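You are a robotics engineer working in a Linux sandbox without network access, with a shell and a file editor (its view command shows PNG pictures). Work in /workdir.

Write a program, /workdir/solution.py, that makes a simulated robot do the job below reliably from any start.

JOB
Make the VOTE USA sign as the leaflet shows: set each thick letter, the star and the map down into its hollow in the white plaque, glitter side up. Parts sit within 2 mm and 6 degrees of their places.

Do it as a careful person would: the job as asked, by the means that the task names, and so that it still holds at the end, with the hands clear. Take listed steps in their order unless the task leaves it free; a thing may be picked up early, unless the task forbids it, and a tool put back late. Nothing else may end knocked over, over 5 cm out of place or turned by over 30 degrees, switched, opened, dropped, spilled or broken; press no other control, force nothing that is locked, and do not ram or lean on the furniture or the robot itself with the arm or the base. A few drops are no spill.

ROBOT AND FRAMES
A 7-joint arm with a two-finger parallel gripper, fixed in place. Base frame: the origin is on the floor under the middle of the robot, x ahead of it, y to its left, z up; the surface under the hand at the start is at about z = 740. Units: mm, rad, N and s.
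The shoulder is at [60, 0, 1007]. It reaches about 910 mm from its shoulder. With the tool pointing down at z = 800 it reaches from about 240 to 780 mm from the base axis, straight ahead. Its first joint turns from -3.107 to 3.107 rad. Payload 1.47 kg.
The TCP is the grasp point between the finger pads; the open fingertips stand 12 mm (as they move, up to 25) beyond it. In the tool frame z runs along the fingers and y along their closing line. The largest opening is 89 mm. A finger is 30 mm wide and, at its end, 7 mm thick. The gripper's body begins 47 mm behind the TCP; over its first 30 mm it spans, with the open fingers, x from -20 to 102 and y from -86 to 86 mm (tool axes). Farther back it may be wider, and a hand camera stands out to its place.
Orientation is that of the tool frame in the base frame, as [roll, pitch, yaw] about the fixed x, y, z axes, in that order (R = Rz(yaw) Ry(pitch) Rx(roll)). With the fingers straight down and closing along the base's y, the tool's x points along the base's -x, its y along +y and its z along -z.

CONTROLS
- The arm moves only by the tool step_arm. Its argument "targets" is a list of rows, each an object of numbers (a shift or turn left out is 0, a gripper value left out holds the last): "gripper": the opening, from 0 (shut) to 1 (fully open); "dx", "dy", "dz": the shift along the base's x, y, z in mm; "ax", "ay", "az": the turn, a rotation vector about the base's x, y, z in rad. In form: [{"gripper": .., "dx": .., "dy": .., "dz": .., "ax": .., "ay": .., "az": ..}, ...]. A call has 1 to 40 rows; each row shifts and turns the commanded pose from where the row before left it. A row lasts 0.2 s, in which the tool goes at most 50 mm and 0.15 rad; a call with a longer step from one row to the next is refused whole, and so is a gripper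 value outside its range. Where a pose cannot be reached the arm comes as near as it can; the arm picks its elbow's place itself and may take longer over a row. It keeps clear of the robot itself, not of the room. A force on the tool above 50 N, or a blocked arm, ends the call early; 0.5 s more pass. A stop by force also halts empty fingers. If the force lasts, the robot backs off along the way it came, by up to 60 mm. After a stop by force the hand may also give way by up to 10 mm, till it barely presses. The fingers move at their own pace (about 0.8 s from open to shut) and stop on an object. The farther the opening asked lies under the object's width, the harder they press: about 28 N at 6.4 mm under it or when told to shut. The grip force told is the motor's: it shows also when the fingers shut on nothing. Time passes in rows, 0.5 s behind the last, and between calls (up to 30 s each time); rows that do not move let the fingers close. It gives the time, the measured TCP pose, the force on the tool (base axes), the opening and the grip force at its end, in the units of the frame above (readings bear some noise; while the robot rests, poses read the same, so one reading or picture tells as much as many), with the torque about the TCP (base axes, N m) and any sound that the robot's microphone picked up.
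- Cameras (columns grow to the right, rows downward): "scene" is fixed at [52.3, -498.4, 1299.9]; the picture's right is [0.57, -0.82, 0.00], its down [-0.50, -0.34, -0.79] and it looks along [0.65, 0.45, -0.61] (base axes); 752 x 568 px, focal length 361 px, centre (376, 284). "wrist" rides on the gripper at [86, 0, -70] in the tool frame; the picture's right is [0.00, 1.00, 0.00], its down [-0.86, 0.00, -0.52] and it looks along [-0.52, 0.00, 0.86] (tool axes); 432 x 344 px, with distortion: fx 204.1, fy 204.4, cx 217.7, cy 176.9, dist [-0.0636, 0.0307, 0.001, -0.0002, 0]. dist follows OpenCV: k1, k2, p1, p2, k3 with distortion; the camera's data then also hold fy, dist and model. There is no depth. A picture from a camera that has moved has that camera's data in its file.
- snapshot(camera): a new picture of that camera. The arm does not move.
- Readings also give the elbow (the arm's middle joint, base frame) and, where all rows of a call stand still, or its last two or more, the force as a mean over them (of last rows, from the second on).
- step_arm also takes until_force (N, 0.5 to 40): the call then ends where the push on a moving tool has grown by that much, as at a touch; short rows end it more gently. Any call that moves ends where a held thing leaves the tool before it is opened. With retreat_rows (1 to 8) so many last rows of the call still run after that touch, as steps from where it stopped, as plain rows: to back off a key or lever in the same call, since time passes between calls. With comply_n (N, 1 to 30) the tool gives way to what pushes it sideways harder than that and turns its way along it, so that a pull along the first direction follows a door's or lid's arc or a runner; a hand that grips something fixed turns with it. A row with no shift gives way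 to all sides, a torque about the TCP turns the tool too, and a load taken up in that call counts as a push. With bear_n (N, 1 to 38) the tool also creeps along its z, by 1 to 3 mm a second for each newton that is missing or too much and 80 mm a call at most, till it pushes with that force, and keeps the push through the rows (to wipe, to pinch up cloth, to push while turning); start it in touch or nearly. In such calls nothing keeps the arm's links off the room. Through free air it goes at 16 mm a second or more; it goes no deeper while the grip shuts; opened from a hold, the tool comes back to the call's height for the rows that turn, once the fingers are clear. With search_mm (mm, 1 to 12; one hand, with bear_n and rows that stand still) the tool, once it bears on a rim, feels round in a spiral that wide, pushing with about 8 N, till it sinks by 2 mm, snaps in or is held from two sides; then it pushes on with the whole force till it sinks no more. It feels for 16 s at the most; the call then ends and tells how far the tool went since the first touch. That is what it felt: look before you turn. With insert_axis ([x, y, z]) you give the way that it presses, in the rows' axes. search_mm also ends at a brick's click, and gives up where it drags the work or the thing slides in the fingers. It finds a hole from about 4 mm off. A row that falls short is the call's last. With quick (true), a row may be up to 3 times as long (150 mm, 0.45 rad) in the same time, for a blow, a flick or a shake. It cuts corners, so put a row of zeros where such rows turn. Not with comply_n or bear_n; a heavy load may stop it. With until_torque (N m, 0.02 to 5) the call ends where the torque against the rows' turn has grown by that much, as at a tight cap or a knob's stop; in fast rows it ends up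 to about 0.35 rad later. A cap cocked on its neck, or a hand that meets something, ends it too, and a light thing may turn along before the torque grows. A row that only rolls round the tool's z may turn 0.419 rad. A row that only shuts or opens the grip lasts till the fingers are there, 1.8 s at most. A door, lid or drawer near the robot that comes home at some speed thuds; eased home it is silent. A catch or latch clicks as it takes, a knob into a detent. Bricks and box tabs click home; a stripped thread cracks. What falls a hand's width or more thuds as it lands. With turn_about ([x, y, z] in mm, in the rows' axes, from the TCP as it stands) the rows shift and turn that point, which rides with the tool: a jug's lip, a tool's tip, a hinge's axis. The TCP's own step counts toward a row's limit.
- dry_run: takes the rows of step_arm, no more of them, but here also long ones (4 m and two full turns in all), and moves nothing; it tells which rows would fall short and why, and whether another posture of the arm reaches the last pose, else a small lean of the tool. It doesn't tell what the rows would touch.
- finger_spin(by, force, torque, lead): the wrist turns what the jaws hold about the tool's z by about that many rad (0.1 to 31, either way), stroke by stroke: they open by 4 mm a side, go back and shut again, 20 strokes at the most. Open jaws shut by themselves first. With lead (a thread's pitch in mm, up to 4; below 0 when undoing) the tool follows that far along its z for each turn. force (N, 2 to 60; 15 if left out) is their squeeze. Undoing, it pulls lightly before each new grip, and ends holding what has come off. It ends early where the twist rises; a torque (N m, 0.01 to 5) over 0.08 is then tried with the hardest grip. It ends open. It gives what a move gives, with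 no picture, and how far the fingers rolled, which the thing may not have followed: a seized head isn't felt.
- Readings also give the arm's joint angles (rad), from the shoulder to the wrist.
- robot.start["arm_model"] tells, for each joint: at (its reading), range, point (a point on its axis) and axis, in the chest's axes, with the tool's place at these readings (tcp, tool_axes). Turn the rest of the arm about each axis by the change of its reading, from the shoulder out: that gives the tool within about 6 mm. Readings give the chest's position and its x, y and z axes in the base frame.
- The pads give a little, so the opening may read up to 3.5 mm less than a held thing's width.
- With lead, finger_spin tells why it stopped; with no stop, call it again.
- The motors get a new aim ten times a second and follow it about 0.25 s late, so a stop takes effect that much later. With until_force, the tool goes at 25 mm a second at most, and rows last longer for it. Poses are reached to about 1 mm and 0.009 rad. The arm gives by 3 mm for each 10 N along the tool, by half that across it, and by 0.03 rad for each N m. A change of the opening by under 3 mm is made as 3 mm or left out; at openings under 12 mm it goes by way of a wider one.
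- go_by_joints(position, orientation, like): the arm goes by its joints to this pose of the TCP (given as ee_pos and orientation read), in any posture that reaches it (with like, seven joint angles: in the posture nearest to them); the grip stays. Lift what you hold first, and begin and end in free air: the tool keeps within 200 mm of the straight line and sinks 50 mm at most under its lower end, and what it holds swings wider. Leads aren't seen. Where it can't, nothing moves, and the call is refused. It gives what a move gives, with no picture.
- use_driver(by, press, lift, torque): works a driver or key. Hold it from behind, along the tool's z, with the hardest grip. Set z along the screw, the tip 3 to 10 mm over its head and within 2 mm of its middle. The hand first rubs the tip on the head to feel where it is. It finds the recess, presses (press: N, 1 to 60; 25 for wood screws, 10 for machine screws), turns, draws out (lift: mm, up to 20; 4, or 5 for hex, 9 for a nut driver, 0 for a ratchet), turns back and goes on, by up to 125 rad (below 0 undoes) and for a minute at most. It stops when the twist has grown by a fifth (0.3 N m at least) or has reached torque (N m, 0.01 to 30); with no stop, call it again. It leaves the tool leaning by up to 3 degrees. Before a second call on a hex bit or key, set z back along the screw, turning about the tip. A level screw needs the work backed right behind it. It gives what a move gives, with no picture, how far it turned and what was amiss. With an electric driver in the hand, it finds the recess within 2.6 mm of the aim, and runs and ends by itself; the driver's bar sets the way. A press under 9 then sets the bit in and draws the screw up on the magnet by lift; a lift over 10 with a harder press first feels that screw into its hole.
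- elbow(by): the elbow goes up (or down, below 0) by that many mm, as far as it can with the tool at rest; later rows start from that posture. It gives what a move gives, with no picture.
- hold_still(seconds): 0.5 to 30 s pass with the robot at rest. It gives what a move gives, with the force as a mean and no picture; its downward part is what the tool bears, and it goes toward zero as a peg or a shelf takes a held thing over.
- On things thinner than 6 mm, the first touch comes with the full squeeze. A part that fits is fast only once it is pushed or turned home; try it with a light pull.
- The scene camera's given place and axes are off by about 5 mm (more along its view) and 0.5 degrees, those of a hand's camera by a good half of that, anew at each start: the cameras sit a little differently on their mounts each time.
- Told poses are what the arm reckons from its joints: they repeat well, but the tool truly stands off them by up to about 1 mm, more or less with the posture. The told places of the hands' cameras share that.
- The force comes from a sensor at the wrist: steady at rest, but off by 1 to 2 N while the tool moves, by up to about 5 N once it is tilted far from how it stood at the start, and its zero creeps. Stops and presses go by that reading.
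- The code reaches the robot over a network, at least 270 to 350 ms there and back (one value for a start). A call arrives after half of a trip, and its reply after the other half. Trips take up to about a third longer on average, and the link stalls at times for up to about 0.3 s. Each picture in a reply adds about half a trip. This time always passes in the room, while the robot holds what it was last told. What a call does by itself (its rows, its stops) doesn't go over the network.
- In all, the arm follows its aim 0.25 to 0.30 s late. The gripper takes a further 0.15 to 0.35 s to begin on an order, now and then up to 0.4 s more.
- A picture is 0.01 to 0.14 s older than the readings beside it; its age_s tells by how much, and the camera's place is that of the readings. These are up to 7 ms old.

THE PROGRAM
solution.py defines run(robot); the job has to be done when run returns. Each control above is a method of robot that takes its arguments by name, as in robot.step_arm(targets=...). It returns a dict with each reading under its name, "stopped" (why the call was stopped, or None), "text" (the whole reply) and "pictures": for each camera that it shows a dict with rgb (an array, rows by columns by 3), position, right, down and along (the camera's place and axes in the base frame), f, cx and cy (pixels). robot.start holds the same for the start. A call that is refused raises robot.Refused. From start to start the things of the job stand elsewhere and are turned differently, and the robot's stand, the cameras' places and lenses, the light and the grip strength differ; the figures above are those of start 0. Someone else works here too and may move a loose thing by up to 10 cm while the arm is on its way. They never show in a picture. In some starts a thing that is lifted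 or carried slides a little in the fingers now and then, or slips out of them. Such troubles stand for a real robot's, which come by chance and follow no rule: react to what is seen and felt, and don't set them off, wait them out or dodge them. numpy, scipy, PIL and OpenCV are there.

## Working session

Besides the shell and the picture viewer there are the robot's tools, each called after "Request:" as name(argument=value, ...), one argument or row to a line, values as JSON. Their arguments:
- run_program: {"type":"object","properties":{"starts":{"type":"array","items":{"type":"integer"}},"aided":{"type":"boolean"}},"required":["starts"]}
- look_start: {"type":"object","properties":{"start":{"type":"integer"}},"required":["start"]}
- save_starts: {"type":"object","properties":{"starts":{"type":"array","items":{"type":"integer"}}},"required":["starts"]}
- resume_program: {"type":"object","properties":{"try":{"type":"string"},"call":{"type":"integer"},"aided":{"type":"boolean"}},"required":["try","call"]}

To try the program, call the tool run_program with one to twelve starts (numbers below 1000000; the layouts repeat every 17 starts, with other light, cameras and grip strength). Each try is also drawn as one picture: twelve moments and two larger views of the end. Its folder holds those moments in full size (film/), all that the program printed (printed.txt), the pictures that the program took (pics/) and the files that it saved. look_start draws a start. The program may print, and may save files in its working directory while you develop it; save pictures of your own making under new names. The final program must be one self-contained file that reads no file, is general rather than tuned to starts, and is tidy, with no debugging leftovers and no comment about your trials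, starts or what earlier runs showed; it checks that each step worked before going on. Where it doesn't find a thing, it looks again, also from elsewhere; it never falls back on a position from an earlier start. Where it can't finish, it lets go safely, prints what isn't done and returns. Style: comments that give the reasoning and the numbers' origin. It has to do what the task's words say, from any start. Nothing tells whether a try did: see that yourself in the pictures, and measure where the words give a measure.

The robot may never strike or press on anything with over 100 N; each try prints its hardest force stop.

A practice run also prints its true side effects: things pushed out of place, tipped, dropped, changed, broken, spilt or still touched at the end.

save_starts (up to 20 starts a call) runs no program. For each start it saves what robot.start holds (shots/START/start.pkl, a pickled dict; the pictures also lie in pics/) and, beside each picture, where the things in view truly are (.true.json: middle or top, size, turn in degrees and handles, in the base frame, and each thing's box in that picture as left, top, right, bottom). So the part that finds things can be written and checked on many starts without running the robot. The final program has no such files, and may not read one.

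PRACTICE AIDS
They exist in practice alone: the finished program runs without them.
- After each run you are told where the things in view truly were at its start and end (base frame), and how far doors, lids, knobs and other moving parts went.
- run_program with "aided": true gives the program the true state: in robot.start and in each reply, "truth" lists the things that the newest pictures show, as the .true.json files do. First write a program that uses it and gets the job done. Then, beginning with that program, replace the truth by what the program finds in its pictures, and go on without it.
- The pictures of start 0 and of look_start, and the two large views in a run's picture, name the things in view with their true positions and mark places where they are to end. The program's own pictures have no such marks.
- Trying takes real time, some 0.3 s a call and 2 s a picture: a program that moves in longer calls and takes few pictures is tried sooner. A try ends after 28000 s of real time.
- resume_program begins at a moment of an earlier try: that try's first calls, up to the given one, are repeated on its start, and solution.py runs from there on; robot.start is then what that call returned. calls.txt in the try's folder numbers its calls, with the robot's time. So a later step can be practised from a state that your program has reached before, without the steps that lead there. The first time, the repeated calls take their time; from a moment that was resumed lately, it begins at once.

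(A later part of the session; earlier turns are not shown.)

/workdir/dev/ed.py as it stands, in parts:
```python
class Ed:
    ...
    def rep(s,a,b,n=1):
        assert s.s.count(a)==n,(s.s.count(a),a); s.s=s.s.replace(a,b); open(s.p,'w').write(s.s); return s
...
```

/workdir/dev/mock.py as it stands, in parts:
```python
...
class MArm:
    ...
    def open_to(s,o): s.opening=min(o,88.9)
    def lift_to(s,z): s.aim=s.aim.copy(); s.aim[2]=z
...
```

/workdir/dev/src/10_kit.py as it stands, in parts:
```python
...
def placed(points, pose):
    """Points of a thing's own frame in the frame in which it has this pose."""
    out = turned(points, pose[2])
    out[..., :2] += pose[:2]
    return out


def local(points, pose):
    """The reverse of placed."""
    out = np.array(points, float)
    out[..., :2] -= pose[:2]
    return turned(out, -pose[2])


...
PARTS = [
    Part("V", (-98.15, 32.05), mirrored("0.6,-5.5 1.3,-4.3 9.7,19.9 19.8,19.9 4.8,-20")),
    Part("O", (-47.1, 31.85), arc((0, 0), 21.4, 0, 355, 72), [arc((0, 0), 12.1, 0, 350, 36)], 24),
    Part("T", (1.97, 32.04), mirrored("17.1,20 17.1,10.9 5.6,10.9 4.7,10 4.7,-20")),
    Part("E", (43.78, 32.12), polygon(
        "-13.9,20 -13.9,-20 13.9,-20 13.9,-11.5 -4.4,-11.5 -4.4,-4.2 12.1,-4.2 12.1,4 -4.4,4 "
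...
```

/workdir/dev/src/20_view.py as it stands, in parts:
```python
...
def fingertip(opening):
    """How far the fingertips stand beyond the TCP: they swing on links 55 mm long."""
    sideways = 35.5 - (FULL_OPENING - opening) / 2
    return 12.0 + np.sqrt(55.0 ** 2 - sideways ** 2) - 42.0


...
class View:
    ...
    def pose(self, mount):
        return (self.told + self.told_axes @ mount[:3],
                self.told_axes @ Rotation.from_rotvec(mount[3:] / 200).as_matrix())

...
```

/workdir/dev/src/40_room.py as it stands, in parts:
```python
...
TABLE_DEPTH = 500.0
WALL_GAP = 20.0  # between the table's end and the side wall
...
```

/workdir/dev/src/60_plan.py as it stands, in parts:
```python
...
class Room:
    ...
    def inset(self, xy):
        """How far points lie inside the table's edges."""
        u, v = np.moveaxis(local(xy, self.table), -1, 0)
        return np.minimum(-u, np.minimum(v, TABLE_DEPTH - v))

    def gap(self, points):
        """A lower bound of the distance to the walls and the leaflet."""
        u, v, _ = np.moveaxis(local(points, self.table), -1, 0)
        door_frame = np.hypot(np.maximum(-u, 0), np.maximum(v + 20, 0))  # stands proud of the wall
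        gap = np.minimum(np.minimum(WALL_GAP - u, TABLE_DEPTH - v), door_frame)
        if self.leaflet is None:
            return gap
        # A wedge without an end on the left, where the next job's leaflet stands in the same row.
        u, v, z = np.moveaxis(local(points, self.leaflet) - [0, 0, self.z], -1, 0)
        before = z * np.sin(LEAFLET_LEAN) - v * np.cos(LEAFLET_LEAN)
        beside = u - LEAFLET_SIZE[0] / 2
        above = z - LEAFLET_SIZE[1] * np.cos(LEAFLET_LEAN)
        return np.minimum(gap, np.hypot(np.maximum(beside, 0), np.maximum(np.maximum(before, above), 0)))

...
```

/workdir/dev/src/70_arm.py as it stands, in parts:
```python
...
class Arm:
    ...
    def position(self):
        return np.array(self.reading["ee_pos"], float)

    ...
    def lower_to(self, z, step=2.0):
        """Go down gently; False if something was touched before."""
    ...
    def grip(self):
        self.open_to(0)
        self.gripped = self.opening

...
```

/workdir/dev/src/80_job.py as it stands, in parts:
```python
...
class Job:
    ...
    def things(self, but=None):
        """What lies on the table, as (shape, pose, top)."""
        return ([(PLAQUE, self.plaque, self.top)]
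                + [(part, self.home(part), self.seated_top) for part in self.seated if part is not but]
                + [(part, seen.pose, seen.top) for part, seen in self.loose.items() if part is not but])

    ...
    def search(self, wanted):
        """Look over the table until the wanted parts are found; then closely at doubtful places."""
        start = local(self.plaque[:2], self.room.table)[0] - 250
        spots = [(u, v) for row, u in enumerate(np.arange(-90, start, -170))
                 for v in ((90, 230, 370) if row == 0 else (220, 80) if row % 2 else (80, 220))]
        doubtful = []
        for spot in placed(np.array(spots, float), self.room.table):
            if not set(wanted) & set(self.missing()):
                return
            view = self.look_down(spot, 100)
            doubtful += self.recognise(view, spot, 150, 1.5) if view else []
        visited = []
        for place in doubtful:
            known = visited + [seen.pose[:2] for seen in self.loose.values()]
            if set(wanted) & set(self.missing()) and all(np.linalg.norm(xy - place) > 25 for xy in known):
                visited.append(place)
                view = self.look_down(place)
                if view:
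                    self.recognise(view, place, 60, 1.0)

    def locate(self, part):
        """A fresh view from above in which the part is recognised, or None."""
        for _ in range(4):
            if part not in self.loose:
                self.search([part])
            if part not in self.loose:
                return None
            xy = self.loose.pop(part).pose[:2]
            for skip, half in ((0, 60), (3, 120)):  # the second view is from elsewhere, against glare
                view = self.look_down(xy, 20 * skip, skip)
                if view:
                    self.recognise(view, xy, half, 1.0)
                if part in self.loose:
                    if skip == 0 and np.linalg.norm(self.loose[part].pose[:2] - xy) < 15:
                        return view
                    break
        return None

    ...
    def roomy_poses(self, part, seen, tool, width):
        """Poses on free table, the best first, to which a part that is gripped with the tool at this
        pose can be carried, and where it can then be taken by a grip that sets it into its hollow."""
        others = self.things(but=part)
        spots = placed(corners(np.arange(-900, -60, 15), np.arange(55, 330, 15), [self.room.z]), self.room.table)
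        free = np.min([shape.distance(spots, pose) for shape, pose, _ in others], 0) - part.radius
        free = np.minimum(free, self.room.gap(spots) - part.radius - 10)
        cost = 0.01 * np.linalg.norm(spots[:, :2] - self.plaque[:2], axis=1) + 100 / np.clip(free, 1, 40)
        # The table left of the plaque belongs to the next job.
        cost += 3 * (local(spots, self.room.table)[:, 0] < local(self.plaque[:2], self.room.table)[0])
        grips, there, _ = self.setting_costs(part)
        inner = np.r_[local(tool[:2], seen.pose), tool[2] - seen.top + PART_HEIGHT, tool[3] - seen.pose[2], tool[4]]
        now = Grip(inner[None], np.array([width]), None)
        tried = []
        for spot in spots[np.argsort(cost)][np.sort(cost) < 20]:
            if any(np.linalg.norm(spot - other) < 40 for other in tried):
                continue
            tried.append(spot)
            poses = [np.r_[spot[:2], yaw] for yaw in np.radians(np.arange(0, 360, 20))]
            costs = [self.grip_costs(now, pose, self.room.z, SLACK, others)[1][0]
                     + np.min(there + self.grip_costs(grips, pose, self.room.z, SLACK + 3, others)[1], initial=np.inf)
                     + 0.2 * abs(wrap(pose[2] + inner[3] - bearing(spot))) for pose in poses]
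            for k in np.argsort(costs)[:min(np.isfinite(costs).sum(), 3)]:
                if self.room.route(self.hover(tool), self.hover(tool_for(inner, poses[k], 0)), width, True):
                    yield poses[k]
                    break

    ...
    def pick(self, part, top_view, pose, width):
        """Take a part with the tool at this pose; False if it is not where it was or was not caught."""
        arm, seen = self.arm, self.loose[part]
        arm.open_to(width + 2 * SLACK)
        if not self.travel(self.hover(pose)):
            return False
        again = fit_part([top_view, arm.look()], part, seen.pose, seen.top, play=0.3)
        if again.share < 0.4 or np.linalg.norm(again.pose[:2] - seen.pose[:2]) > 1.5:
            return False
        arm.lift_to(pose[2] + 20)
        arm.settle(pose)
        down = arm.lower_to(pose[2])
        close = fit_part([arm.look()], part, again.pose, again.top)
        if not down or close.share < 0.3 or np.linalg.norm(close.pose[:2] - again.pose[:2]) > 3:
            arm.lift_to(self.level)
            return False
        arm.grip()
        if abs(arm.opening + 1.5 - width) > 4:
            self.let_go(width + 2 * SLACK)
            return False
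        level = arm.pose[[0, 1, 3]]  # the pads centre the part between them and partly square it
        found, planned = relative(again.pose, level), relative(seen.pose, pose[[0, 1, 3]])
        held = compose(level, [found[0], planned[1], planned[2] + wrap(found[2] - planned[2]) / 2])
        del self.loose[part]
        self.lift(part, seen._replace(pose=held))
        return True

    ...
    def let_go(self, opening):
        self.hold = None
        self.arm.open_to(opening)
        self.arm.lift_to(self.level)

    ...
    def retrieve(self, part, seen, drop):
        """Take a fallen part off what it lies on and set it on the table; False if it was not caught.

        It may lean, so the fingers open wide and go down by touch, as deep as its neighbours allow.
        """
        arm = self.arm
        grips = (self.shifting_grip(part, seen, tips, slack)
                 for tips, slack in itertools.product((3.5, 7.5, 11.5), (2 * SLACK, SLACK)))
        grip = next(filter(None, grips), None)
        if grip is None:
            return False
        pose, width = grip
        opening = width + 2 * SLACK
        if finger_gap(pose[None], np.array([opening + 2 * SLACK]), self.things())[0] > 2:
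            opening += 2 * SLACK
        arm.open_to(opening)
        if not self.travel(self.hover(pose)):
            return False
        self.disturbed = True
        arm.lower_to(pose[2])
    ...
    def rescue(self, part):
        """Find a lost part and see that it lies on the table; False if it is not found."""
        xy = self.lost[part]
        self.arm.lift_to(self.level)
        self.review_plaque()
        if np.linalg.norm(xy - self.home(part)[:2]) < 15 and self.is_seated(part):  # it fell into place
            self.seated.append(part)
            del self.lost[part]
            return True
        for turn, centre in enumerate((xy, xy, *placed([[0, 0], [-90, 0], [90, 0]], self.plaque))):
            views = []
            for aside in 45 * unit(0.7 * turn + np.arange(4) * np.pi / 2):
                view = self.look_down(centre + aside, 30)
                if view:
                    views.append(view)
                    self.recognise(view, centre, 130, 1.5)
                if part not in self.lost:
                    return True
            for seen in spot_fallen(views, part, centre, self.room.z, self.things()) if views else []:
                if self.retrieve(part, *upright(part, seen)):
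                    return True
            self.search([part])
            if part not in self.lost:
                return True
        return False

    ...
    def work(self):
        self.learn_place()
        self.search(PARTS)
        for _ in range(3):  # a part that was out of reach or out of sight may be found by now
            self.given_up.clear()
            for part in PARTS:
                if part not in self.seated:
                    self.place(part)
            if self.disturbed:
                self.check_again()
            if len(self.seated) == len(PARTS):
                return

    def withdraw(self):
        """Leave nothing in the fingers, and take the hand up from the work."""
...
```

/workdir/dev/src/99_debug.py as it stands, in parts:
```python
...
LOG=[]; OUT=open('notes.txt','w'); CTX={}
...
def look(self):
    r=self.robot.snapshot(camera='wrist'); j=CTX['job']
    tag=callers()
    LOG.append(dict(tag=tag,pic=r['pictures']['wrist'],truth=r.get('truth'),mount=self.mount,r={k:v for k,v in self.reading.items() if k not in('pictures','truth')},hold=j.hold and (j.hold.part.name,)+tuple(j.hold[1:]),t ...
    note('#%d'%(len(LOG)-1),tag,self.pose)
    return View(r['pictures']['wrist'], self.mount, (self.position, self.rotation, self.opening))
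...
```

```bash
cd /workdir; cut -c1-170 dev/src/10_kit.py | sed -n '1,20p;95,175p'; cat dev/src/20_view.py
```

```text
# ---------------------------------------------------------------- plane geometry


def wrap(angle):
    return (angle + np.pi) % (2 * np.pi) - np.pi


def unit(angle):
    return np.stack([np.cos(angle), np.sin(angle)], -1)


def turned(points, angle):
    """Points turned about z; a third coordinate is kept."""
    out = np.array(points, float)
    c, s = np.cos(angle), np.sin(angle)
    out[..., :2] = out[..., :2] @ np.array([[c, s], [-s, c]])
    return out



    def distance(self, points, pose):
        """How far points are from the shape, as seen from above; good up to 80 mm."""
        image = self.distances()
        at = local(points[..., :2], pose) + len(image) // 2
        return ndimage.map_coordinates(image, [at[..., 1], at[..., 0]], order=1, cval=80)

    @functools.cache
    def stencil(self, yaw, res):
        """The filled shape as a square picture about its origin, rows along y."""
        size, fine = 2 * int(self.radius / res + 2) + 1, 4
        image = np.zeros((size * fine, size * fine), np.uint8)
        loops = [(turned(loop, yaw) / res + size / 2) * fine - 0.5
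                 for loop in [self.outer] + self.holes]
        cv2.fillPoly(image, [np.round(loop * 16).astype(np.int32) for loop in loops], 255, shift=4)
        return cv2.resize(image, (size, size), interpolation=cv2.INTER_AREA) / np.float32(255)


# ---------------------------------------------------------------- the kit
# All outlines were traced from calibrated close-up pictures of the plaque and the parts. A part's
# origin is the middle of its bounding box, with x to the right and y up as the sign is read.

PART_HEIGHT = 16.0
PLAQUE_HEIGHT = 18.0
HOLLOW_DEPTH = 6.0
CLEARANCE = 0.76  # between a part and the wall of its hollow


class Part(Shape):
    def __init__(self, name, home, outer, holes=(), symmetry=1, gold=True):
        super().__init__(outer, holes)
        self.name, self.gold = name, gold
        self.home = np.r_[home, 0.0]  # its place in the plaque's frame
        self.symmetry = symmetry  # how many turns of it look and fit alike
        self.turns = 0.001 if name == "O" else 1  # whether its yaw can be seen
        self.yaws = np.radians(np.arange(0, 360 / symmetry, 6))  # at which it is looked for
        points, normals = trace(outer, 0.5)
        self.hollow = placed(points + CLEARANCE * normals, self.home)
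        inner = ndimage.binary_erosion(self.stencil(0, 1) > 0.5, iterations=3)
        self.core = np.argwhere(inner)[:, ::-1] - len(inner) // 2  # points well inside its face


# The leaflet's steps: first VOTE, then USA, then the star and the map.
PARTS = [
    Part("V", (-98.15, 32.05), mirrored("0.6,-5.5 1.3,-4.3 9.7,19.9 19.8,19.9 4.8,-20")),
    Part("O", (-47.1, 31.85), arc((0, 0), 21.4, 0, 355, 72), [arc((0, 0), 12.1, 0, 350, 36)], 24),
    Part("T", (1.97, 32.04), mirrored("17.1,20 17.1,10.9 5.6,10.9 4.7,10 4.7,-20")),
    Part("E", (43.78, 32.12), polygon(
        "-13.9,20 -13.9,-20 13.9,-20 13.9,-11.5 -4.4,-11.5 -4.4,-4.2 12.1,-4.2 12.1,4 -4.4,4 "
        "-4.4,11.4 13.9,11.4 13.9,20")),
    Part("U", (-96.12, -32.16), mirrored(
        "1.3,-10.8 3.6,-10.2 5.6,-9.1 6.8,-7.7 7.4,-5.4 7.4,20 16.5,20 16.5,-6.1 15.8,-9.5 "
        "14.4,-12.9 11.7,-16.1 9.3,-17.7 5.2,-19.3 1.6,-20.1")),
    Part("S", (-53.05, -32.12), polygon(
        "-8.6,19.4 -12.9,16.5 -14.6,14.4 -16.3,11 -16.1,6.1 -14.8,3.3 -11.5,-0.2 -9.6,-1.4 "
        "-5.8,-3.4 1.4,-4.5 4.2,-5.4 6.5,-6.9 7.1,-8.4 6.2,-10.2 4.6,-11.1 2.7,-11.6 -1.9,-11.6 "
        "-4.8,-11.1 -7.6,-9.2 -8.8,-6.9 -16.7,-9.1 -15.8,-13 -14.2,-15.3 -11.6,-17.6 -8.8,-19 "
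        "-5.3,-20 0.4,-20.6 3.9,-20.5 9.5,-18.9 12.6,-16.8 14.5,-14.3 16.3,-9.9 16.2,-6.3 14,-2.2 "
        "11.2,0.4 9,2 6,3.2 -4.2,5.7 -6.6,7.3 -7.2,9 -5.8,10.8 -4.1,11.6 -0.9,11.8 3,11.6 6.6,10.4 "
        "8.8,7.1 16.8,9.3 16,12.7 14,15.6 11.6,17.7 8.8,19.2 2.8,20.5 -3.3,20.6"), symmetry=2),
    Part("A", (-4.1, -32.08), mirrored("5,20 22.8,-20 12.6,-20 9.4,-12.2 8.2,-11.2"),
         [polygon("0,9.6 -5.5,-3.05 5.5,-3.05")]),
    # The star alone has its origin elsewhere, at its centre of symmetry.
    Part("star", (95.0, 29.88), np.vstack(
        [turned(polygon("0.8,23.1 0,23.6 -0.8,23.1 -6.7,9.25"), k * 2 * np.pi / 5) for k in range(5)]),
        symmetry=5, gold=False),
    Part("map", (75.95, -31.97), polygon(
        "34.6,19.2 33,23.2 32,24 29.7,22.1 28.7,17.3 24.6,14.9 23.5,13 21.5,11.5 20.4,9.1 19.1,8.5 "
        "18,9.1 17.4,11 15.4,13.9 12.1,15.3 7.7,15.9 4.6,17.4 -0.8,17.7 -12.4,17 -23.5,17.5 "
        "-28.1,18.7 -32.9,17.6 -33.5,16.8 -34.8,4.5 -32.9,-3 -30.8,-7.3 -26.6,-11.6 -19.9,-14.8 "
        "-16.5,-15.2 -12,-15.1 -7.8,-18.7 -4.7,-19 -2.6,-20.4 -1.5,-22.7 -0.4,-23.5 2.3,-23.9 "
        "3.4,-20.7 4.9,-19.1 7.6,-17.7 10.8,-17.9 14.2,-15.5 19,-14.9 20.3,-15.6 23.9,-21.4 "
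        "25.9,-21.5 27.1,-20.7 26.9,-17 24.8,-12.8 24.4,-10.3 25.8,-7.4 29.8,-2.3 29.4,1.6 30,3.9 "
        "30,7.2 33.4,10.8 33.1,14"), gold=False),
]

# 260 x 134 mm, with corners of 9 mm radius.
PLAQUE_RIM = np.vstack([arc((x * 121, y * 58), 9, 90 * k, 90 * k + 90, 8)
                        for k, (x, y) in enumerate([(1, 1), (-1, 1), (-1, -1), (1, -1)])])
PLAQUE = Shape(PLAQUE_RIM, [part.hollow for part in PARTS])


# ---------------------------------------------------------------- the hand's shape (tool frame)

FINGER_WIDTH = 30.0
FINGER_END = 7.0  # thickness of a finger's last 13 mm; above that it is twice as thick
FULL_OPENING = 88.9


def fingertip(opening):
    """How far the fingertips stand beyond the TCP: they swing on links 55 mm long."""
    sideways = 35.5 - (FULL_OPENING - opening) / 2
    return 12.0 + np.sqrt(55.0 ** 2 - sideways ** 2) - 42.0


def yaw_of(axes):
    """The direction in which the camera stands out from a tool with this rotation matrix."""
    return np.arctan2(axes[0, 1], -axes[1, 1])


def corners(xs, ys, zs):
    return np.array(list(itertools.product(xs, ys, zs)), float)


def finger_blocks(opening):
    """Convex blocks that cover both fingers and their links, as measured in pictures."""
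    inner, tip, half = opening / 2, fingertip(opening), FINGER_WIDTH / 2
    blocks = [corners((-half, half), (inner, inner + FINGER_END), (tip, tip - 38)),
              corners((-half, half), (inner, inner + 2 * FINGER_END), (tip - 12, tip - 45)),
              np.vstack([corners((-19, 19), (inner + 2, inner + 19), (tip - 38,)),
                         corners((-19, 19), (8, inner + 50), (-52,))])]
    return blocks + [block * [1, -1, 1] for block in blocks]


# ---------------------------------------------------------------- pictures


class View:
    """One picture and the camera that took it.

    mount corrects the told camera pose: a shift (mm) and a turn (in 1/200 rad, so that both act
    alike at working distance) in the camera's own axes. hand is the tool's position, rotation and
    opening, for blanking out the fingers.
    """

    def __init__(self, picture, mount=np.zeros(6), hand=None):
        self.rgb = np.asarray(picture["rgb"], np.float32)
        self.told = np.asarray(picture["position"], float)
        self.told_axes = np.array([picture["right"], picture["down"], picture["along"]], float).T
        self.focal = np.array([picture["f"], picture.get("fy", picture["f"])], float)
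        # The told centre counts from the picture's corner, array indices from a pixel's middle.
        self.centre = np.array([picture["cx"], picture["cy"]], float) - 0.5
        self.dist = picture.get("dist", np.zeros(5))
        self.hand = hand
        self.set_mount(mount)

    def pose(self, mount):
        return (self.told + self.told_axes @ mount[:3],
                self.told_axes @ Rotation.from_rotvec(mount[3:] / 200).as_matrix())

    def set_mount(self, mount):
        self.position, self.axes = self.pose(mount)
        blind = np.zeros(self.rgb.shape[:2], np.uint8)
        if self.hand:
            position, rotation, opening = self.hand
            for block in finger_blocks(opening):
                pixels = self.project(block @ rotation.T + position, limit=np.inf)
                cv2.fillConvexPoly(blind, cv2.convexHull(np.round(pixels).astype(np.int32)), 1)
            blind[-16:] = 1  # the gripper's body
            margin = 5 if mount.any() else 25  # before calibration the fingers' place is vague
            blind = cv2.dilate(blind, np.ones((margin, margin), np.uint8))
        self.clear = np.pad(1 - blind[2:-2, 2:-2], 2).astype(np.float32)

    def project(self, points, mount=None, limit=3.0):
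        """Pixels of base-frame points; those behind or far beside the camera get -1000."""
        position, axes = (self.position, self.axes) if mount is None else self.pose(mount)
        q = (points - position) @ axes
        depth = np.maximum(q[..., 2], 1.0)
        x, y = q[..., 0] / depth, q[..., 1] / depth
        outside = (q[..., 2] < 1) | (x * x + y * y > limit)
        r2 = np.minimum(x * x + y * y, 3.0)
        k1, k2, p1, p2, k3 = self.dist
        gain = 1 + r2 * (k1 + r2 * (k2 + r2 * k3))
        bent = np.stack([x * gain + 2 * p1 * x * y + p2 * (r2 + 2 * x * x),
                         y * gain + 2 * p2 * x * y + p1 * (r2 + 2 * y * y)], -1)
        return np.where(outside[..., None], -1000.0, bent * self.focal + self.centre)

    def sees(self, pixels):
        return cv2.remap(self.clear, np.float32(pixels), None, cv2.INTER_NEAREST) > 0.5

    def whiteness(self):
        """High on white only: hollows, parts and the table each lack at least one colour."""
        return np.log(self.rgb.min(axis=2) + 20)

    def light(self):
        """Linear red, 1 on white. The lens blurs linear light, so edges lie true only in that."""
        return (self.rgb[..., 0] / max(np.percentile(self.rgb[..., 0], 97), 1)) ** 2


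def sample(image, pixels):
    return cv2.remap(image, np.float32(pixels), None, cv2.INTER_CUBIC,
                     borderMode=cv2.BORDER_REPLICATE)


def correlate(image, kernel):
    return cv2.filter2D(np.float32(image), -1, np.float32(kernel), borderType=cv2.BORDER_CONSTANT)


def best_yaws(yaws, scores_at):
    best, best_yaw = -np.inf, 0.0
    for yaw in yaws:
        scores = scores_at(yaw)
        best, best_yaw = np.maximum(best, scores), np.where(scores > best, yaw, best_yaw)
    return best, best_yaw


class Grid:
    """A square of base-frame points on which pictures are laid out as seen from above.
    It is level, or turned about its middle by the rotation vector lean."""

    def __init__(self, centre, half, res, z, lean=np.zeros(3)):
        steps = np.arange(-int(half / res), int(half / res) + 1) * res
        flat = at_height(np.stack(np.meshgrid(steps, steps), -1), 0)
        self.points = flat @ Rotation.from_rotvec(lean).as_matrix().T + np.r_[centre[:2], z]
        self.xy, self.res, self.lean = self.points[..., :2], res, lean

    def rises(self, view, image, floor, blur=1.0):
        """Which way the image rises at each point, and where the view sees the grid at all.

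        The vectors have length 1 on a clear edge and fade where the step is under floor, so that
        neither the light nor a glare decides how well a shape matches.
        """
        pixels = view.project(self.points)
        seen = ndimage.binary_erosion(view.sees(pixels), iterations=2)
        flat = cv2.GaussianBlur(sample(image, pixels), (0, 0), blur)
        slope = np.stack(np.gradient(flat)[::-1], -1) * (2.5 * blur)  # a sharp step's height
        size = np.sqrt(np.sum(slope ** 2, -1, keepdims=True) + floor ** 2)
        return slope / size * seen[..., None], seen

    def lines(self, views, floor):
        """The edges in the grid's plane, whichever side is lighter, as complex numbers of twice
        their angle. Such an edge falls on the same points in all views; others smear."""
        total, count = 0, 0.5
        for view, colour in itertools.product(views, range(3)):
            rises, seen = self.rises(view, np.log(view.rgb[..., colour] + 20), floor)
            total, count = total + (rises @ [1, 1j]) ** 2, count + seen
        return total / count

    def match(self, rises, shape, yaws):
        """For each point, the best score up to 1 of a shape that is higher inside, and its yaw.

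        The score is the mean rise across the outline. By the divergence theorem that equals a sum
        over the shape's area, which makes it a single correlation per yaw.
        """
        source = -np.gradient(rises[..., 0], axis=1) - np.gradient(rises[..., 1], axis=0)
        length = len(shape.edge(self.res)[0])
        return best_yaws(yaws, lambda yaw: correlate(source, shape.stencil(yaw, self.res) / length))

    def match_lines(self, lines, shape, yaws):
        """The same for a shape that is lighter or darker than what is round it, and plain inside."""
        def score(yaw):
            stencil = shape.stencil(yaw, self.res)
            slope = np.gradient(stencil, axis=1) + 1j * np.gradient(stencil, axis=0)
            outline = slope ** 2 / (abs(slope) + 1e-6) / abs(slope).sum()
            inside = cv2.erode(stencil, np.ones((3, 3)))
            return (correlate(lines.real, outline.real) + correlate(lines.imag, outline.imag)
                    - 0.5 * correlate(abs(lines), inside / inside.sum()))

        return best_yaws(yaws, score)

    def peak(self, score, yaw):
        at = np.unravel_index(np.argmax(score), score.shape)
        return np.r_[self.xy[at], yaw[at]], float(score[at])


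def find_steps(view, image, draw, points, normals, reach):
    """Look across an outline, up to reach pixels, for the steepest fall along its normals.

    draw turns outline points into pixels. Gives the pixels found, the normals in the picture,
    the height of each step, and which points could be seen.
    """
    at = draw(points)
    along = draw(points + 0.1 * normals[:, ::-1] * [1, -1]) - at
    across = along[:, ::-1] * [1, -1] / (np.linalg.norm(along, axis=1, keepdims=True) + 1e-9)
    across *= np.sign(np.sum(across * (draw(points + 0.1 * normals) - at), 1, keepdims=True))
    offsets = np.arange(-reach - 1, reach + 1.01, 0.25)
    pixels = at[:, None] + offsets[:, None] * across[:, None]
    profile = sample(image, pixels)
    fall = profile[:, :-8] - profile[:, 8:]  # over two pixels
    rows, k = np.arange(len(at)), np.argmax(fall, 1)
    inner = np.clip(k, 1, fall.shape[1] - 2)
    before, top, after = (fall[rows, inner + i] for i in (-1, 0, 1))
    offset = offsets[inner + 4] + 0.125 * (before - after) / np.minimum(before - 2 * top + after, -1e-6)
    return at + offset[:, None] * across, across, top * (k == inner), view.sees(pixels).all(1)


def fit_outline(shots, draw, guess, freedom, reaches, floor):
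    """Fit the parameters of draw(view, points, parameters) to the edges in several pictures.

    shots lists (view, image, points, normals). freedom tells how far each parameter may stray from
    the guess at the cost of one pixel's error; steps under floor are ignored. Gives the
    parameters and, for each shot, the number of points seen and of those that lie on an edge.
    """
    # One more parameter takes up the pixels by which blur and glow swell a bright thing.
    prior, stiffness = np.r_[guess, 0.0], 1 / np.r_[freedom, 0.3] ** 2
    x = prior.copy()
    for reach in reaches:
        marks = []
        for view, image, points, normals in shots:
            found, across, step, seen = find_steps(
                view, image, lambda p: draw(view, p, x[:-1]), points, normals, reach)
            good = seen & (step > floor)
            marks.append((view, points[good], found[good], across[good], seen.sum()))

        def misses(y):
            return [np.sum((draw(view, points, y[:-1]) - found) * across, 1) + y[-1]
                    for view, points, found, across, _ in marks]

        miss = np.concatenate(misses(x))
        slopes = np.stack([np.concatenate(misses(x + 1e-3 * nudge)) - miss
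                           for nudge in np.eye(len(x))], 1) / 1e-3
        change = np.zeros(len(x))
        for _ in range(6):  # Gauss-Newton with Cauchy weights, which let wrong edges fade
            weighted = slopes.T / (1 + ((miss + slopes @ change) * 5 / reach) ** 2)
            change = -np.linalg.solve(weighted @ slopes + np.diag(stiffness),
                                      weighted @ miss + stiffness * (x - prior))
        x = x + change
    counts = [(mark[4], np.sum(abs(miss) < 0.8)) for mark, miss in zip(marks, misses(x))]
    return x[:-1], np.array(counts)


def draw_level(view, points, x):
    """For a level outline with the parameters x, y, yaw, height and perhaps the camera's mount."""
    return view.project(at_height(placed(points, x), x[3]), x[4:] if len(x) > 4 else None)
```

View /workdir/start0/pics/000_scene.png

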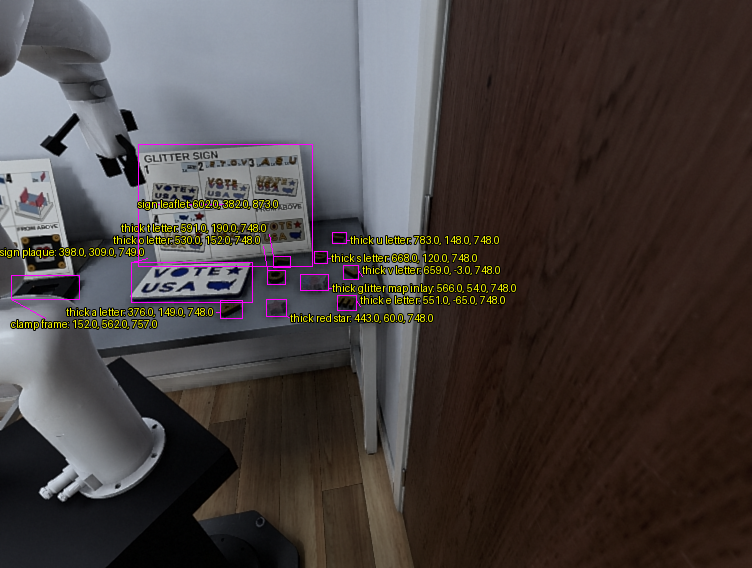

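```bash
cd /workdir; cat dev/src/40_room.py; cat dev/lib.py dev/ed.py dev/sum.sh dev/t31.py dev/t32.py dev/droptest2.py; df -h /workdir | tail -1; du -sh runs
```

```text
# ---------------------------------------------------------------- the room
# Things are told in the table's frame: its origin is the front right corner, u runs to the right
# along the front edge and v to the back.

SHOULDER = np.array([60.0, 0.0, 1007.0])
TABLE_DEPTH = 500.0
WALL_GAP = 20.0  # between the table's end and the side wall
LEAFLET_SIZE = (420.0, 297.0)  # an A3 sheet ...
LEAFLET_LEAN = np.radians(27)  # ... on a stand that leans back


def line_votes(views, centre, plaque, z):
    """Points of the table's plane, away from the plaque, that lie on edges, with their Grid.lines."""
    grid = Grid(centre, 750, 3, z)
    votes = grid.lines(views, 0.08)
    keep = (abs(votes) > 0.3) & (abs(local(grid.xy, plaque)) > PLAQUE_RIM.max(0) + 25).any(-1)
    return grid.xy[keep], votes[keep]


def best_line(xy, votes, angle, low, high):
    """The longest table edge with this normal between two offsets: its offset and its length.

    The normal points onto the table, which is bare, so other edges just beyond count against it.
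    """
    agree = abs(wrap(np.angle(votes) - 2 * angle)) < 0.3
    bins = np.arange(low, max(high, low + 1) + 21)
    length, busy = (ndimage.gaussian_filter1d(np.histogram(chosen @ unit(angle), bins)[0] * 9.0, 2.5)
                    for chosen in (xy[agree], xy))  # each point stands for 9 mm2
    length = length[:-20] - 0.5 * busy[20:]
    return bins[np.argmax(length)] + 0.5, length.max()


def find_front(views, plaque, z):
    """The table's front edge, the longest line between the robot and the plaque, as a frame whose
    origin is abreast of the plaque; None if there is no such line."""
    xy, votes = line_votes(views, plaque, plaque, z)

    def line(yaw):
        back = unit(yaw + np.pi / 2)
        return best_line(xy, votes, yaw + np.pi / 2, max(SHOULDER[:2] @ back, plaque[:2] @ back - 450),
                         plaque[:2] @ back - 20)

    yaw = np.arctan2(*(plaque[:2] - SHOULDER[:2])[::-1]) - np.pi / 2
    for spread, step in ((75, 0.5), (0.6, 0.1)):
        yaw = max(yaw + np.radians(np.arange(-spread, spread, step)), key=lambda a: line(a)[1])
    offset, length = line(yaw)
    return np.r_[turned([plaque[:2] @ unit(yaw), offset], yaw), yaw] if length > 250 else None


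def find_end(views, front, plaque, z):
    """The table's frame, from the longest crosswise line right of the plaque; or None."""
    xy, votes = line_votes(views, placed([300, 200], front), plaque, z)
    depth = local(xy, front)[:, 1]
    on_table = (depth > 0) & (depth < 300)
    left = front[2] + np.pi
    origin, nearest = front[:2] @ unit(left), np.min(placed(PLAQUE_RIM, plaque) @ unit(left))
    offset, length = best_line(xy[on_table], votes[on_table], left, origin - 900, nearest - 25)
    return compose(front, [origin - offset, 0, 0]) if length > 80 else None


def leaning(points):
    """Points of the leaflet's face in the frame of the middle of its bottom edge."""
    up = points[..., 1]
    return np.stack([points[..., 0], up * np.sin(LEAFLET_LEAN), up * np.cos(LEAFLET_LEAN)], -1)


def find_leaflet(views, table, z):
    """The pose of the leaflet's bottom edge, from where its white face is outlined; or None."""
    width, height = LEAFLET_SIZE
    face = np.array([[-width / 2, 0], [width / 2, 0], [width / 2, height], [-width / 2, height]])
    points, normals = trace(face, 25)
    lower = points[:, 1] < height / 2  # higher up it stands against the pale wall
    points, normals = points[lower], normals[lower]
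    probes = leaning(np.stack([points - 5 * normals, points + 5 * normals])) + [0, 0, z]
    spots = placed(corners(np.arange(-750, -200, 5), np.arange(150, 420, 5), [0]), table)
    best, best_score = None, 0.25
    for yaw in table[2] + np.radians(np.arange(-6, 6.1, 2)):
        inside, outside = turned(probes, yaw)[:, None] + spots[:, None]
        total, count = 0, 20
        for view in views:
            image, a, b = view.whiteness(), view.project(inside), view.project(outside)
            seen = view.sees(a) & view.sees(b)
            total = total + np.sum(np.tanh((sample(image, a) - sample(image, b)) / 0.3) * seen, 1)
            count = count + seen.sum(1)
        score = total / count
        if score.max() > best_score:
            best, best_score = np.r_[spots[np.argmax(score), :2], yaw], score.max()
    if best is None:
        return None
    shots = [(view, view.light(), points, normals) for view in views]
    return fit_outline(shots, lambda view, p, x: view.project(placed(leaning(p), x) + [0, 0, z]),
                       best, [5, 5, 0.03], (4, 2), WHITE_STEP)[0]

import glob,sys,time,pickle
sys.path.insert(0,'/workdir/dev')
exec(''.join(open(f).read() for f in sorted(glob.glob('/workdir/dev/src/[0-8]*.py'))))
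from util import tile,save,start
from data import log,T
np.set_printoptions(suppress=True,precision=2,linewidth=170)
def hand_of(r): return (np.array(r['ee_pos']),Rotation.from_euler('xyz',r['orientation']).as_matrix(),r['opening'])
def view_of(l,mount=np.zeros(6)):
    return View(l['pic'],mount if 'dist' in l['pic'] else np.zeros(6),hand_of(l['r']) if 'dist' in l['pic'] else None)
P={p.name:p for p in PARTS}
def pname(n): return n.split()[1].upper() if 'letter' in n else n.split()[2]
def tpose(t):
    p=np.r_[t['centre'][:2],np.radians(t['yaw'])]
    return compose(p,[0,-2.25,0]) if 'star' in t['name'] else p
def runlog(pat): return pickle.load(open(sorted(glob.glob(f'/workdir/runs/{pat}/log.pkl'))[-1],'rb'))
def V_(l): return view_of(l,l['mount'])
def bright(im,g=.7): return (255*(np.clip(im,0,255)/255)**g).astype(np.uint8)
def job_at(l):
    j=Job.__new__(Job); j.room=Room(*l['room']); j.plaque=l['plaque']; j.top=l['top']; j.hold=None; j.lost={}
    j.loose={P[n]:Sighting(*s) for n,s in l['loose'].items()}; j.seated=[P[n] for n in l['seated']]
    return j
class Ed:
    def __init__(s,n): s.p='/workdir/dev/src/'+n; s.s=open(s.p).read()
    def rep(s,a,b,n=1):
        assert s.s.count(a)==n,(s.s.count(a),a); s.s=s.s.replace(a,b); open(s.p,'w').write(s.s); return s
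    def between(s,a,b,new):
        i=s.s.index(a); j=s.s.index(b,i) if b else len(s.s); s.s=s.s[:i]+new+s.s[j:]; open(s.p,'w').write(s.s); return s
cd /workdir/runs; for r in $1; do echo "== $r"; grep -E 'TOUCH|STOP|SLIP|DROP|FALLEN|Error|GiveUp|insert False|is_seated .* False|place .* False|shift |drag |END|pick .* False|travel False|locate|track_plaque|set_down False|rescue|retrieve' $r/notes.txt | grep -v '#' | grep -vE 'STOP lower_to/(drag|retrieve).*changed by' | cut -c1-150 | awk '{ if ($2=="TOUCH") {if ($3!=last) printf "%s:",$3; last=$3; printf "%.0f ",$7} else if ($2=="STOP"||$2=="SLIP"||$2=="END"||$2=="FALLEN"||$2~/Error|GiveUp/||$1~/Error|GiveUp/) {printf "\n   %s\n   ",$0; last=""} else {printf "[%s %s %s] ",$2,$3,$4; last=""} }' | grep -v '^ *$' | head -${2:-40}; done
from lib import *
import os,gc
S=pickle.load(open('fallen.pkl','rb')) if os.path.exists('fallen.pkl') else []
for run in sorted(d.split('/')[-2] for d in glob.glob('/workdir/runs/'+sys.argv[1]+'/log.pkl')):
    L=runlog(run); seen={}
    for i,l in enumerate(L):
        if 'fallen' in l:
            name,n,centre=l['fallen']; ls=L[i-n+1:i+1]
            t=[t for x in ls for t in x['truth'] or [] if 'thick' in t['name'] and pname(t['name'])==name]
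            if not t or np.linalg.norm(np.array(t[0]['centre'][:2])-centre[:2])>115: continue
            key=(name,round(t[0]['centre'][0]/8),round(t[0]['centre'][1]/8),round(t[0]['tilt']/10)); seen[key]=seen.get(key,0)+1
            if seen[key]<=(2 if t[0]['tilt']>60 else 1): S.append(dict(run=run,i=i,name=name,centre=centre,ls=ls,t=t[0]))
    del L; gc.collect()
pickle.dump(S,open('fallen.pkl','wb')); print(len(S),[(s['name'],s['t']['tilt']) for s in S if s['t']['tilt']>60])
from lib import *
S=[s for s in pickle.load(open('fallen.pkl','rb')) if s['t']['tilt']>60]; ims=[]; done=set()
for s in S:
    if (s['run'],s['name'],s['t']['tilt']) in done: continue
    done.add((s['run'],s['name'],s['t']['tilt']))
    for l in s['ls'][:4]+[None]*(4-len(s['ls'])):
        if l is None: ims.append(np.zeros((200,200,3),np.uint8)); continue
        v=V_(l); q=v.project(np.array(s['t']['centre'])); im=cv2.resize(cv2.getRectSubPix(bright(v.rgb),(90,90),tuple(map(float,q))),(200,200),interpolation=cv2.INTER_CUBIC)
        cv2.putText(im,'%s %d'%(s['name'],s['t']['tilt']),(3,15),0,.5,(255,0,0)); ims.append(im)
save('a.png',tile(ims,8))

# development only: lets every part fall once on an edge (a loose part, the plaque's rim, a seated part)
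_ins=Job.insert; DROPPED=set()
def insert(self,twist):
    part=self.hold.part
    if part not in DROPPED:
        DROPPED.add(part); rng=np.random.default_rng(int(self.plaque[0]*1000)+len(DROPPED))
        for _ in range(30):
            kind=rng.choice(['loose','rim','seated'],p=[.45,.4,.15])
            if kind=='loose' and self.loose: xy=list(self.loose.values())[rng.integers(len(self.loose))].pose[:2]+rng.uniform(15,28)*unit(rng.uniform(0,7))
            elif kind=='seated' and self.seated: xy=self.home(self.seated[rng.integers(len(self.seated))])[:2]+rng.uniform(15,28)*unit(rng.uniform(0,7))
            else:
                p,n=trace(PLAQUE_RIM,5); k=rng.integers(len(p)); xy=placed(p[k]+n[k]*rng.uniform(-3,12),self.plaque)
            g=self.hover(self.tool_at(np.r_[xy,self.home(part)[2]+twist+rng.uniform(-.7,.7)],752))
            if self.room.inset(xy)>60 and reachable(g) and self.room.clearance(g,45)>15 and self.travel(g):
                note('DROP',part.name,kind,xy); self.arm.open_to(self.hold.opening+10); raise Slipped
    return _ins(self,twist)
Job.insert=insert
/dev/vda        252G  5.9G   76G   8% /
4.2G	runs
```

```bash
cd /workdir/dev; sed -n 20,95p src/10_kit.py; grep -n "Room(" -r *.py src | head
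```

```text
def placed(points, pose):
    """Points of a thing's own frame in the frame in which it has this pose."""
    out = turned(points, pose[2])
    out[..., :2] += pose[:2]
    return out


def local(points, pose):
    """The reverse of placed."""
    out = np.array(points, float)
    out[..., :2] -= pose[:2]
    return turned(out, -pose[2])


def compose(pose, inner):
    return np.r_[placed(inner[:2], pose), pose[2] + inner[2]]


def relative(pose, frame):
    return np.r_[local(pose[:2], frame), wrap(pose[2] - frame[2])]


def at_height(points, z):
    points = np.asarray(points, float)
    return np.concatenate([points, np.full(points.shape[:-1] + (1,), z)], -1)


def arc(centre, radius, start, end, count=24):
    return np.asarray(centre) + radius * unit(np.radians(np.linspace(start, end, count)))


def polygon(text):
    return np.array([pair.split(",") for pair in text.split()], float)


def mirrored(text):
    """A polygon that is symmetric about x = 0, from its right half."""
    half = polygon(text)
    return np.vstack([half, half[::-1] * [-1, 1]])


def trace(loop, step):
    """Evenly spaced points on a closed loop, with the normals that point out of it."""
    ring = np.vstack([loop, loop[:1]])
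    if np.sum(ring[:-1, 0] * ring[1:, 1] - ring[:-1, 1] * ring[1:, 0]) < 0:
        ring = ring[::-1]
    run = np.r_[0, np.cumsum(np.linalg.norm(np.diff(ring, axis=0), axis=1))]

    def point(s):
        return np.stack([np.interp(s % run[-1], run, ring[:, i]) for i in (0, 1)], 1)

    s = np.arange(0, run[-1], step)
    ahead = point(s + 0.7) - point(s - 0.7)
    ahead /= np.linalg.norm(ahead, axis=1, keepdims=True)
    return point(s), np.stack([ahead[:, 1], -ahead[:, 0]], 1)


class Shape:
    """A flat outline with holes, in its own frame."""

    def __init__(self, outer, holes=()):
        self.outer, self.holes = outer, list(holes)
        self.radius = np.linalg.norm(outer, axis=1).max()

    def edge(self, step):
        """Points on all its edges, with the normals that point away from the material."""
        loops = [trace(loop, step) for loop in [self.outer] + self.holes]
        return (np.vstack([points for points, _ in loops]),
                np.vstack([loops[0][1]] + [-normals for _, normals in loops[1:]]))

    @functools.cache
    def distances(self):
        """A picture, at 1 mm, of the distance to the outer outline; zero inside."""
        return ndimage.distance_transform_edt(np.pad(Shape(self.outer).stencil(0, 1), 80) < 0.3)

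kin.py:19:                r=Room(*l['room']); pts,axs,_=fk(l['r']['joint angles']); o.append((r.gap(pts[5]),turned(axs[5],-r.table[2])[0],l['r']['joint angles'][4],l['r']['time']))
lib.py:19:    j=Job.__new__(Job); j.room=Room(*l['room']); j.plaque=l['plaque']; j.top=l['top']; j.hold=None; j.lost={}
mock.py:11:        t=T(n); rooms=pickle.load(open('/workdir/dev/room.pkl','rb')); s.room=Room(rooms[n][0],740.,rooms[n][1]); s.top=758.
src/80_job.py:130:        self.room = Room(end, z, find_leaflet(views + along, end, z))
```

```bash
cd /workdir/dev; cat > /tmp/e.py <<'EOF'
from ed import Ed
Ed('40_room.py').rep('''WALL_GAP = 20.0  # between the table's end and the side wall
''','''WALL_GAP = 20.0  # between the table's end and the side wall
OWN_LENGTH = 750.0  # farther from the end lie the small things of the next job ...
NEXT_JOB = (870.0, 150.0)  # ... and from here on its tall ones, with a bound for their height
''')
Ed('60_plan.py').rep('''        """How far points lie inside the table's edges."""
        u, v = np.moveaxis(local(xy, self.table), -1, 0)
        return np.minimum(-u, np.minimum(v, TABLE_DEPTH - v))
''','''        """How far points lie inside this job's share of the table."""
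        u, v = np.moveaxis(local(xy, self.table), -1, 0)
        return np.minimum(np.minimum(-u, OWN_LENGTH + u), np.minimum(v, TABLE_DEPTH - v))
''').rep('''        """A lower bound of the distance to the walls and the leaflet."""
        u, v, _ = np.moveaxis(local(points, self.table), -1, 0)
''','''        """A lower bound of the distance to the walls, the next job and the leaflet."""
        u, v, z = np.moveaxis(local(points, self.table) - [0, 0, self.z], -1, 0)
''').rep('''        gap = np.minimum(np.minimum(WALL_GAP - u, TABLE_DEPTH - v), door_frame)
''','''        next_job = np.maximum(NEXT_JOB[0] + u, z - NEXT_JOB[1])
        gap = np.min([WALL_GAP - u, TABLE_DEPTH - v, door_frame, next_job], 0)
''')
Ed('80_job.py').rep('''        start = local(self.plaque[:2], self.room.table)[0] - 250
        spots = [(u, v) for row, u in enumerate(np.arange(-90, start, -170))
''','''        spots = [(u, v) for row, u in enumerate(np.arange(-90, -OWN_LENGTH, -180))
''').rep('''np.arange(-900, -60, 15), np.arange(55, 330, 15)''','''np.arange(60 - OWN_LENGTH, -60, 15), np.arange(55, 330, 15)''').rep('''        # The table left of the plaque belongs to the next job.
        cost += 3 * (local(spots, self.room.table)[:, 0] < local(self.plaque[:2], self.room.table)[0])
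''','''        # Left of the plaque it would lie among the next job's things.
        cost += 3 * (local(spots, self.room.table)[:, 0] < local(self.plaque[:2], self.room.table)[0])
''').rep('''        grip = next(filter(None, grips), None)
        if grip is None:
            return False
''','''        grip = next(filter(None, grips), None)
        if grip is None or self.room.inset(seen.pose[:2]) < 0:
            return False
''').rep('''        arm.lower_to(pose[2])
        arm.lift_to(arm.position[2] + 1)
        arm.grip()
        if abs(arm.opening - width) > 10:
            self.let_go(opening)
            return False
''','''        narrow = max(width - 14, 0)  # no farther, since the fingertips swing down as they shut
        if not arm.lower_to(pose[2]):
            arm.lift_to(arm.position[2] + 1 + fingertip(narrow) - fingertip(opening))
        arm.open_to(narrow)
        if abs(arm.opening - width) > 10:
            self.let_go(opening)
            return False
        arm.grip()
''').rep('''        for turn, centre in enumerate((xy, xy, *placed([[0, 0], [-90, 0], [90, 0]], self.plaque))):
''','''        for turn, centre in enumerate((xy, xy, *placed([[-65, 0], [65, 0]], self.plaque))):
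''').rep('''            self.search([part])
            if part not in self.lost:
                return True
        return False
''','''            if turn == 0:  # it may have rolled off
                self.search([part])
            if part not in self.lost:
                return True
        return False
''').rep('''        for _ in range(3):  # a part that was out of reach or out of sight may be found by now
            self.given_up.clear()
''','''        for turn in range(4):  # a part that was out of reach or out of sight may be found by now
            before = set(self.seated)
            self.given_up.clear()
''').rep('''            if len(self.seated) == len(PARTS):
                return

    def withdraw''','''            if len(self.seated) == len(PARTS) or (turn > 0 and set(self.seated) == before):
                return

    def withdraw''')
Ed('99_debug.py').rep('''    r=self.robot.snapshot(camera='wrist'); j=CTX['job']
''','''    if self.reading['time']>5000 or len(LOG)>450: raise RuntimeError('too long')
    r=self.robot.snapshot(camera='wrist'); j=CTX['job']
''')
EOF
PYTHONPATH=. python3 /tmp/e.py && sh build.sh && grep -h END ../runs/021*/notes.txt; grep -c '#' ../runs/021*/notes.txt; time python3 mock.py 1 | tail -20
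```

```text
 1038 END VOTEUSAstarmap 758.13 cpu 28.3
 1038 END VOTEUSAstarmap 758.03 cpu 30.15
  783 END VOTEUSAstarmap 758.53 cpu 28.72
 1018 END VOTEUSAstarmap 758.43 cpu 25.32
  711 END VOTEUSAstarmap 757.93 cpu 24.66
 1319 END VOTESstarmap 758.43 cpu 106.91
  721 END VOTEUSAstarmap 758.13 cpu 26.26
 1193 END VOTEUSAstarmap 757.83 cpu 30.01
  753 END VOTEUSAstarmap 758.23 cpu 27.07
  899 END VOTEUSAstarmap 757.83 cpu 31.6
  817 END VOTEUSAstarmap 758.13 cpu 26.87
  840 END VOTEUSAstarmap 757.63 cpu 25.03
../runs/021_start52/notes.txt:101
../runs/021_start53/notes.txt:97
../runs/021_start54/notes.txt:84
../runs/021_start56/notes.txt:99
../runs/021_start57/notes.txt:81
../runs/021_start58/notes.txt:198
../runs/021_start60/notes.txt:84
../runs/021_start61/notes.txt:110
../runs/021_start62/notes.txt:83
../runs/021_start64/notes.txt:97
../runs/021_start66/notes.txt:90
../runs/021_start67/notes.txt:91
0 V O T(0.2) E U(0.2) S A star map 1s
1 V O DRAGT(t0.9,[ 26. -31.],c18) T(0.9) >-449,69 T E U S A star(-0.2) map 1s
2 V(0.3) >-390,144 V O T E U S A star map 1s
3 V(-0.2) >-165,55 V O T E U S A DRAGstar(t0.5,[  -0. -130.],c10) star(-0.2) map 1s
4 V(-0.2) >-420,55 V O T E U S A star(-0.2) map 1s
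5 V O T E U S(-0.2) A star map 1s
6 V O T E U S(0.5) >-404,145 S A star(0.2) map 1s
7 V >-495,85 V O T(0.2) E U(0.2) S A star map 1s
8 V O T E U S A star map 1s
9 V(-0.3) >-465,54 V O T(0.5) >-465,54 T E U S A star map 1s
10 V O T E U S DRAGA(t0.6,[ 40. -69.],c7) A(0.2) star map 1s
11 V O T E(0.3) >-210,159 E U S A star(0.2) map 1s
12 V O T E U S A star map 1s
13 V O T E U S A(0.8) >-435,70 A star(-0.2) map 1s
14 V O T E(-0.2) U S A star map 1s
15 V(0.2) >-465,55 V O T E U S A star map(0.5) >-315,54 map 1s
16 V O T E(-0.3) >-285,55 E U S A star map 1s
real	0m19.893s
user	0m19.173s
sys	0m0.883s
```

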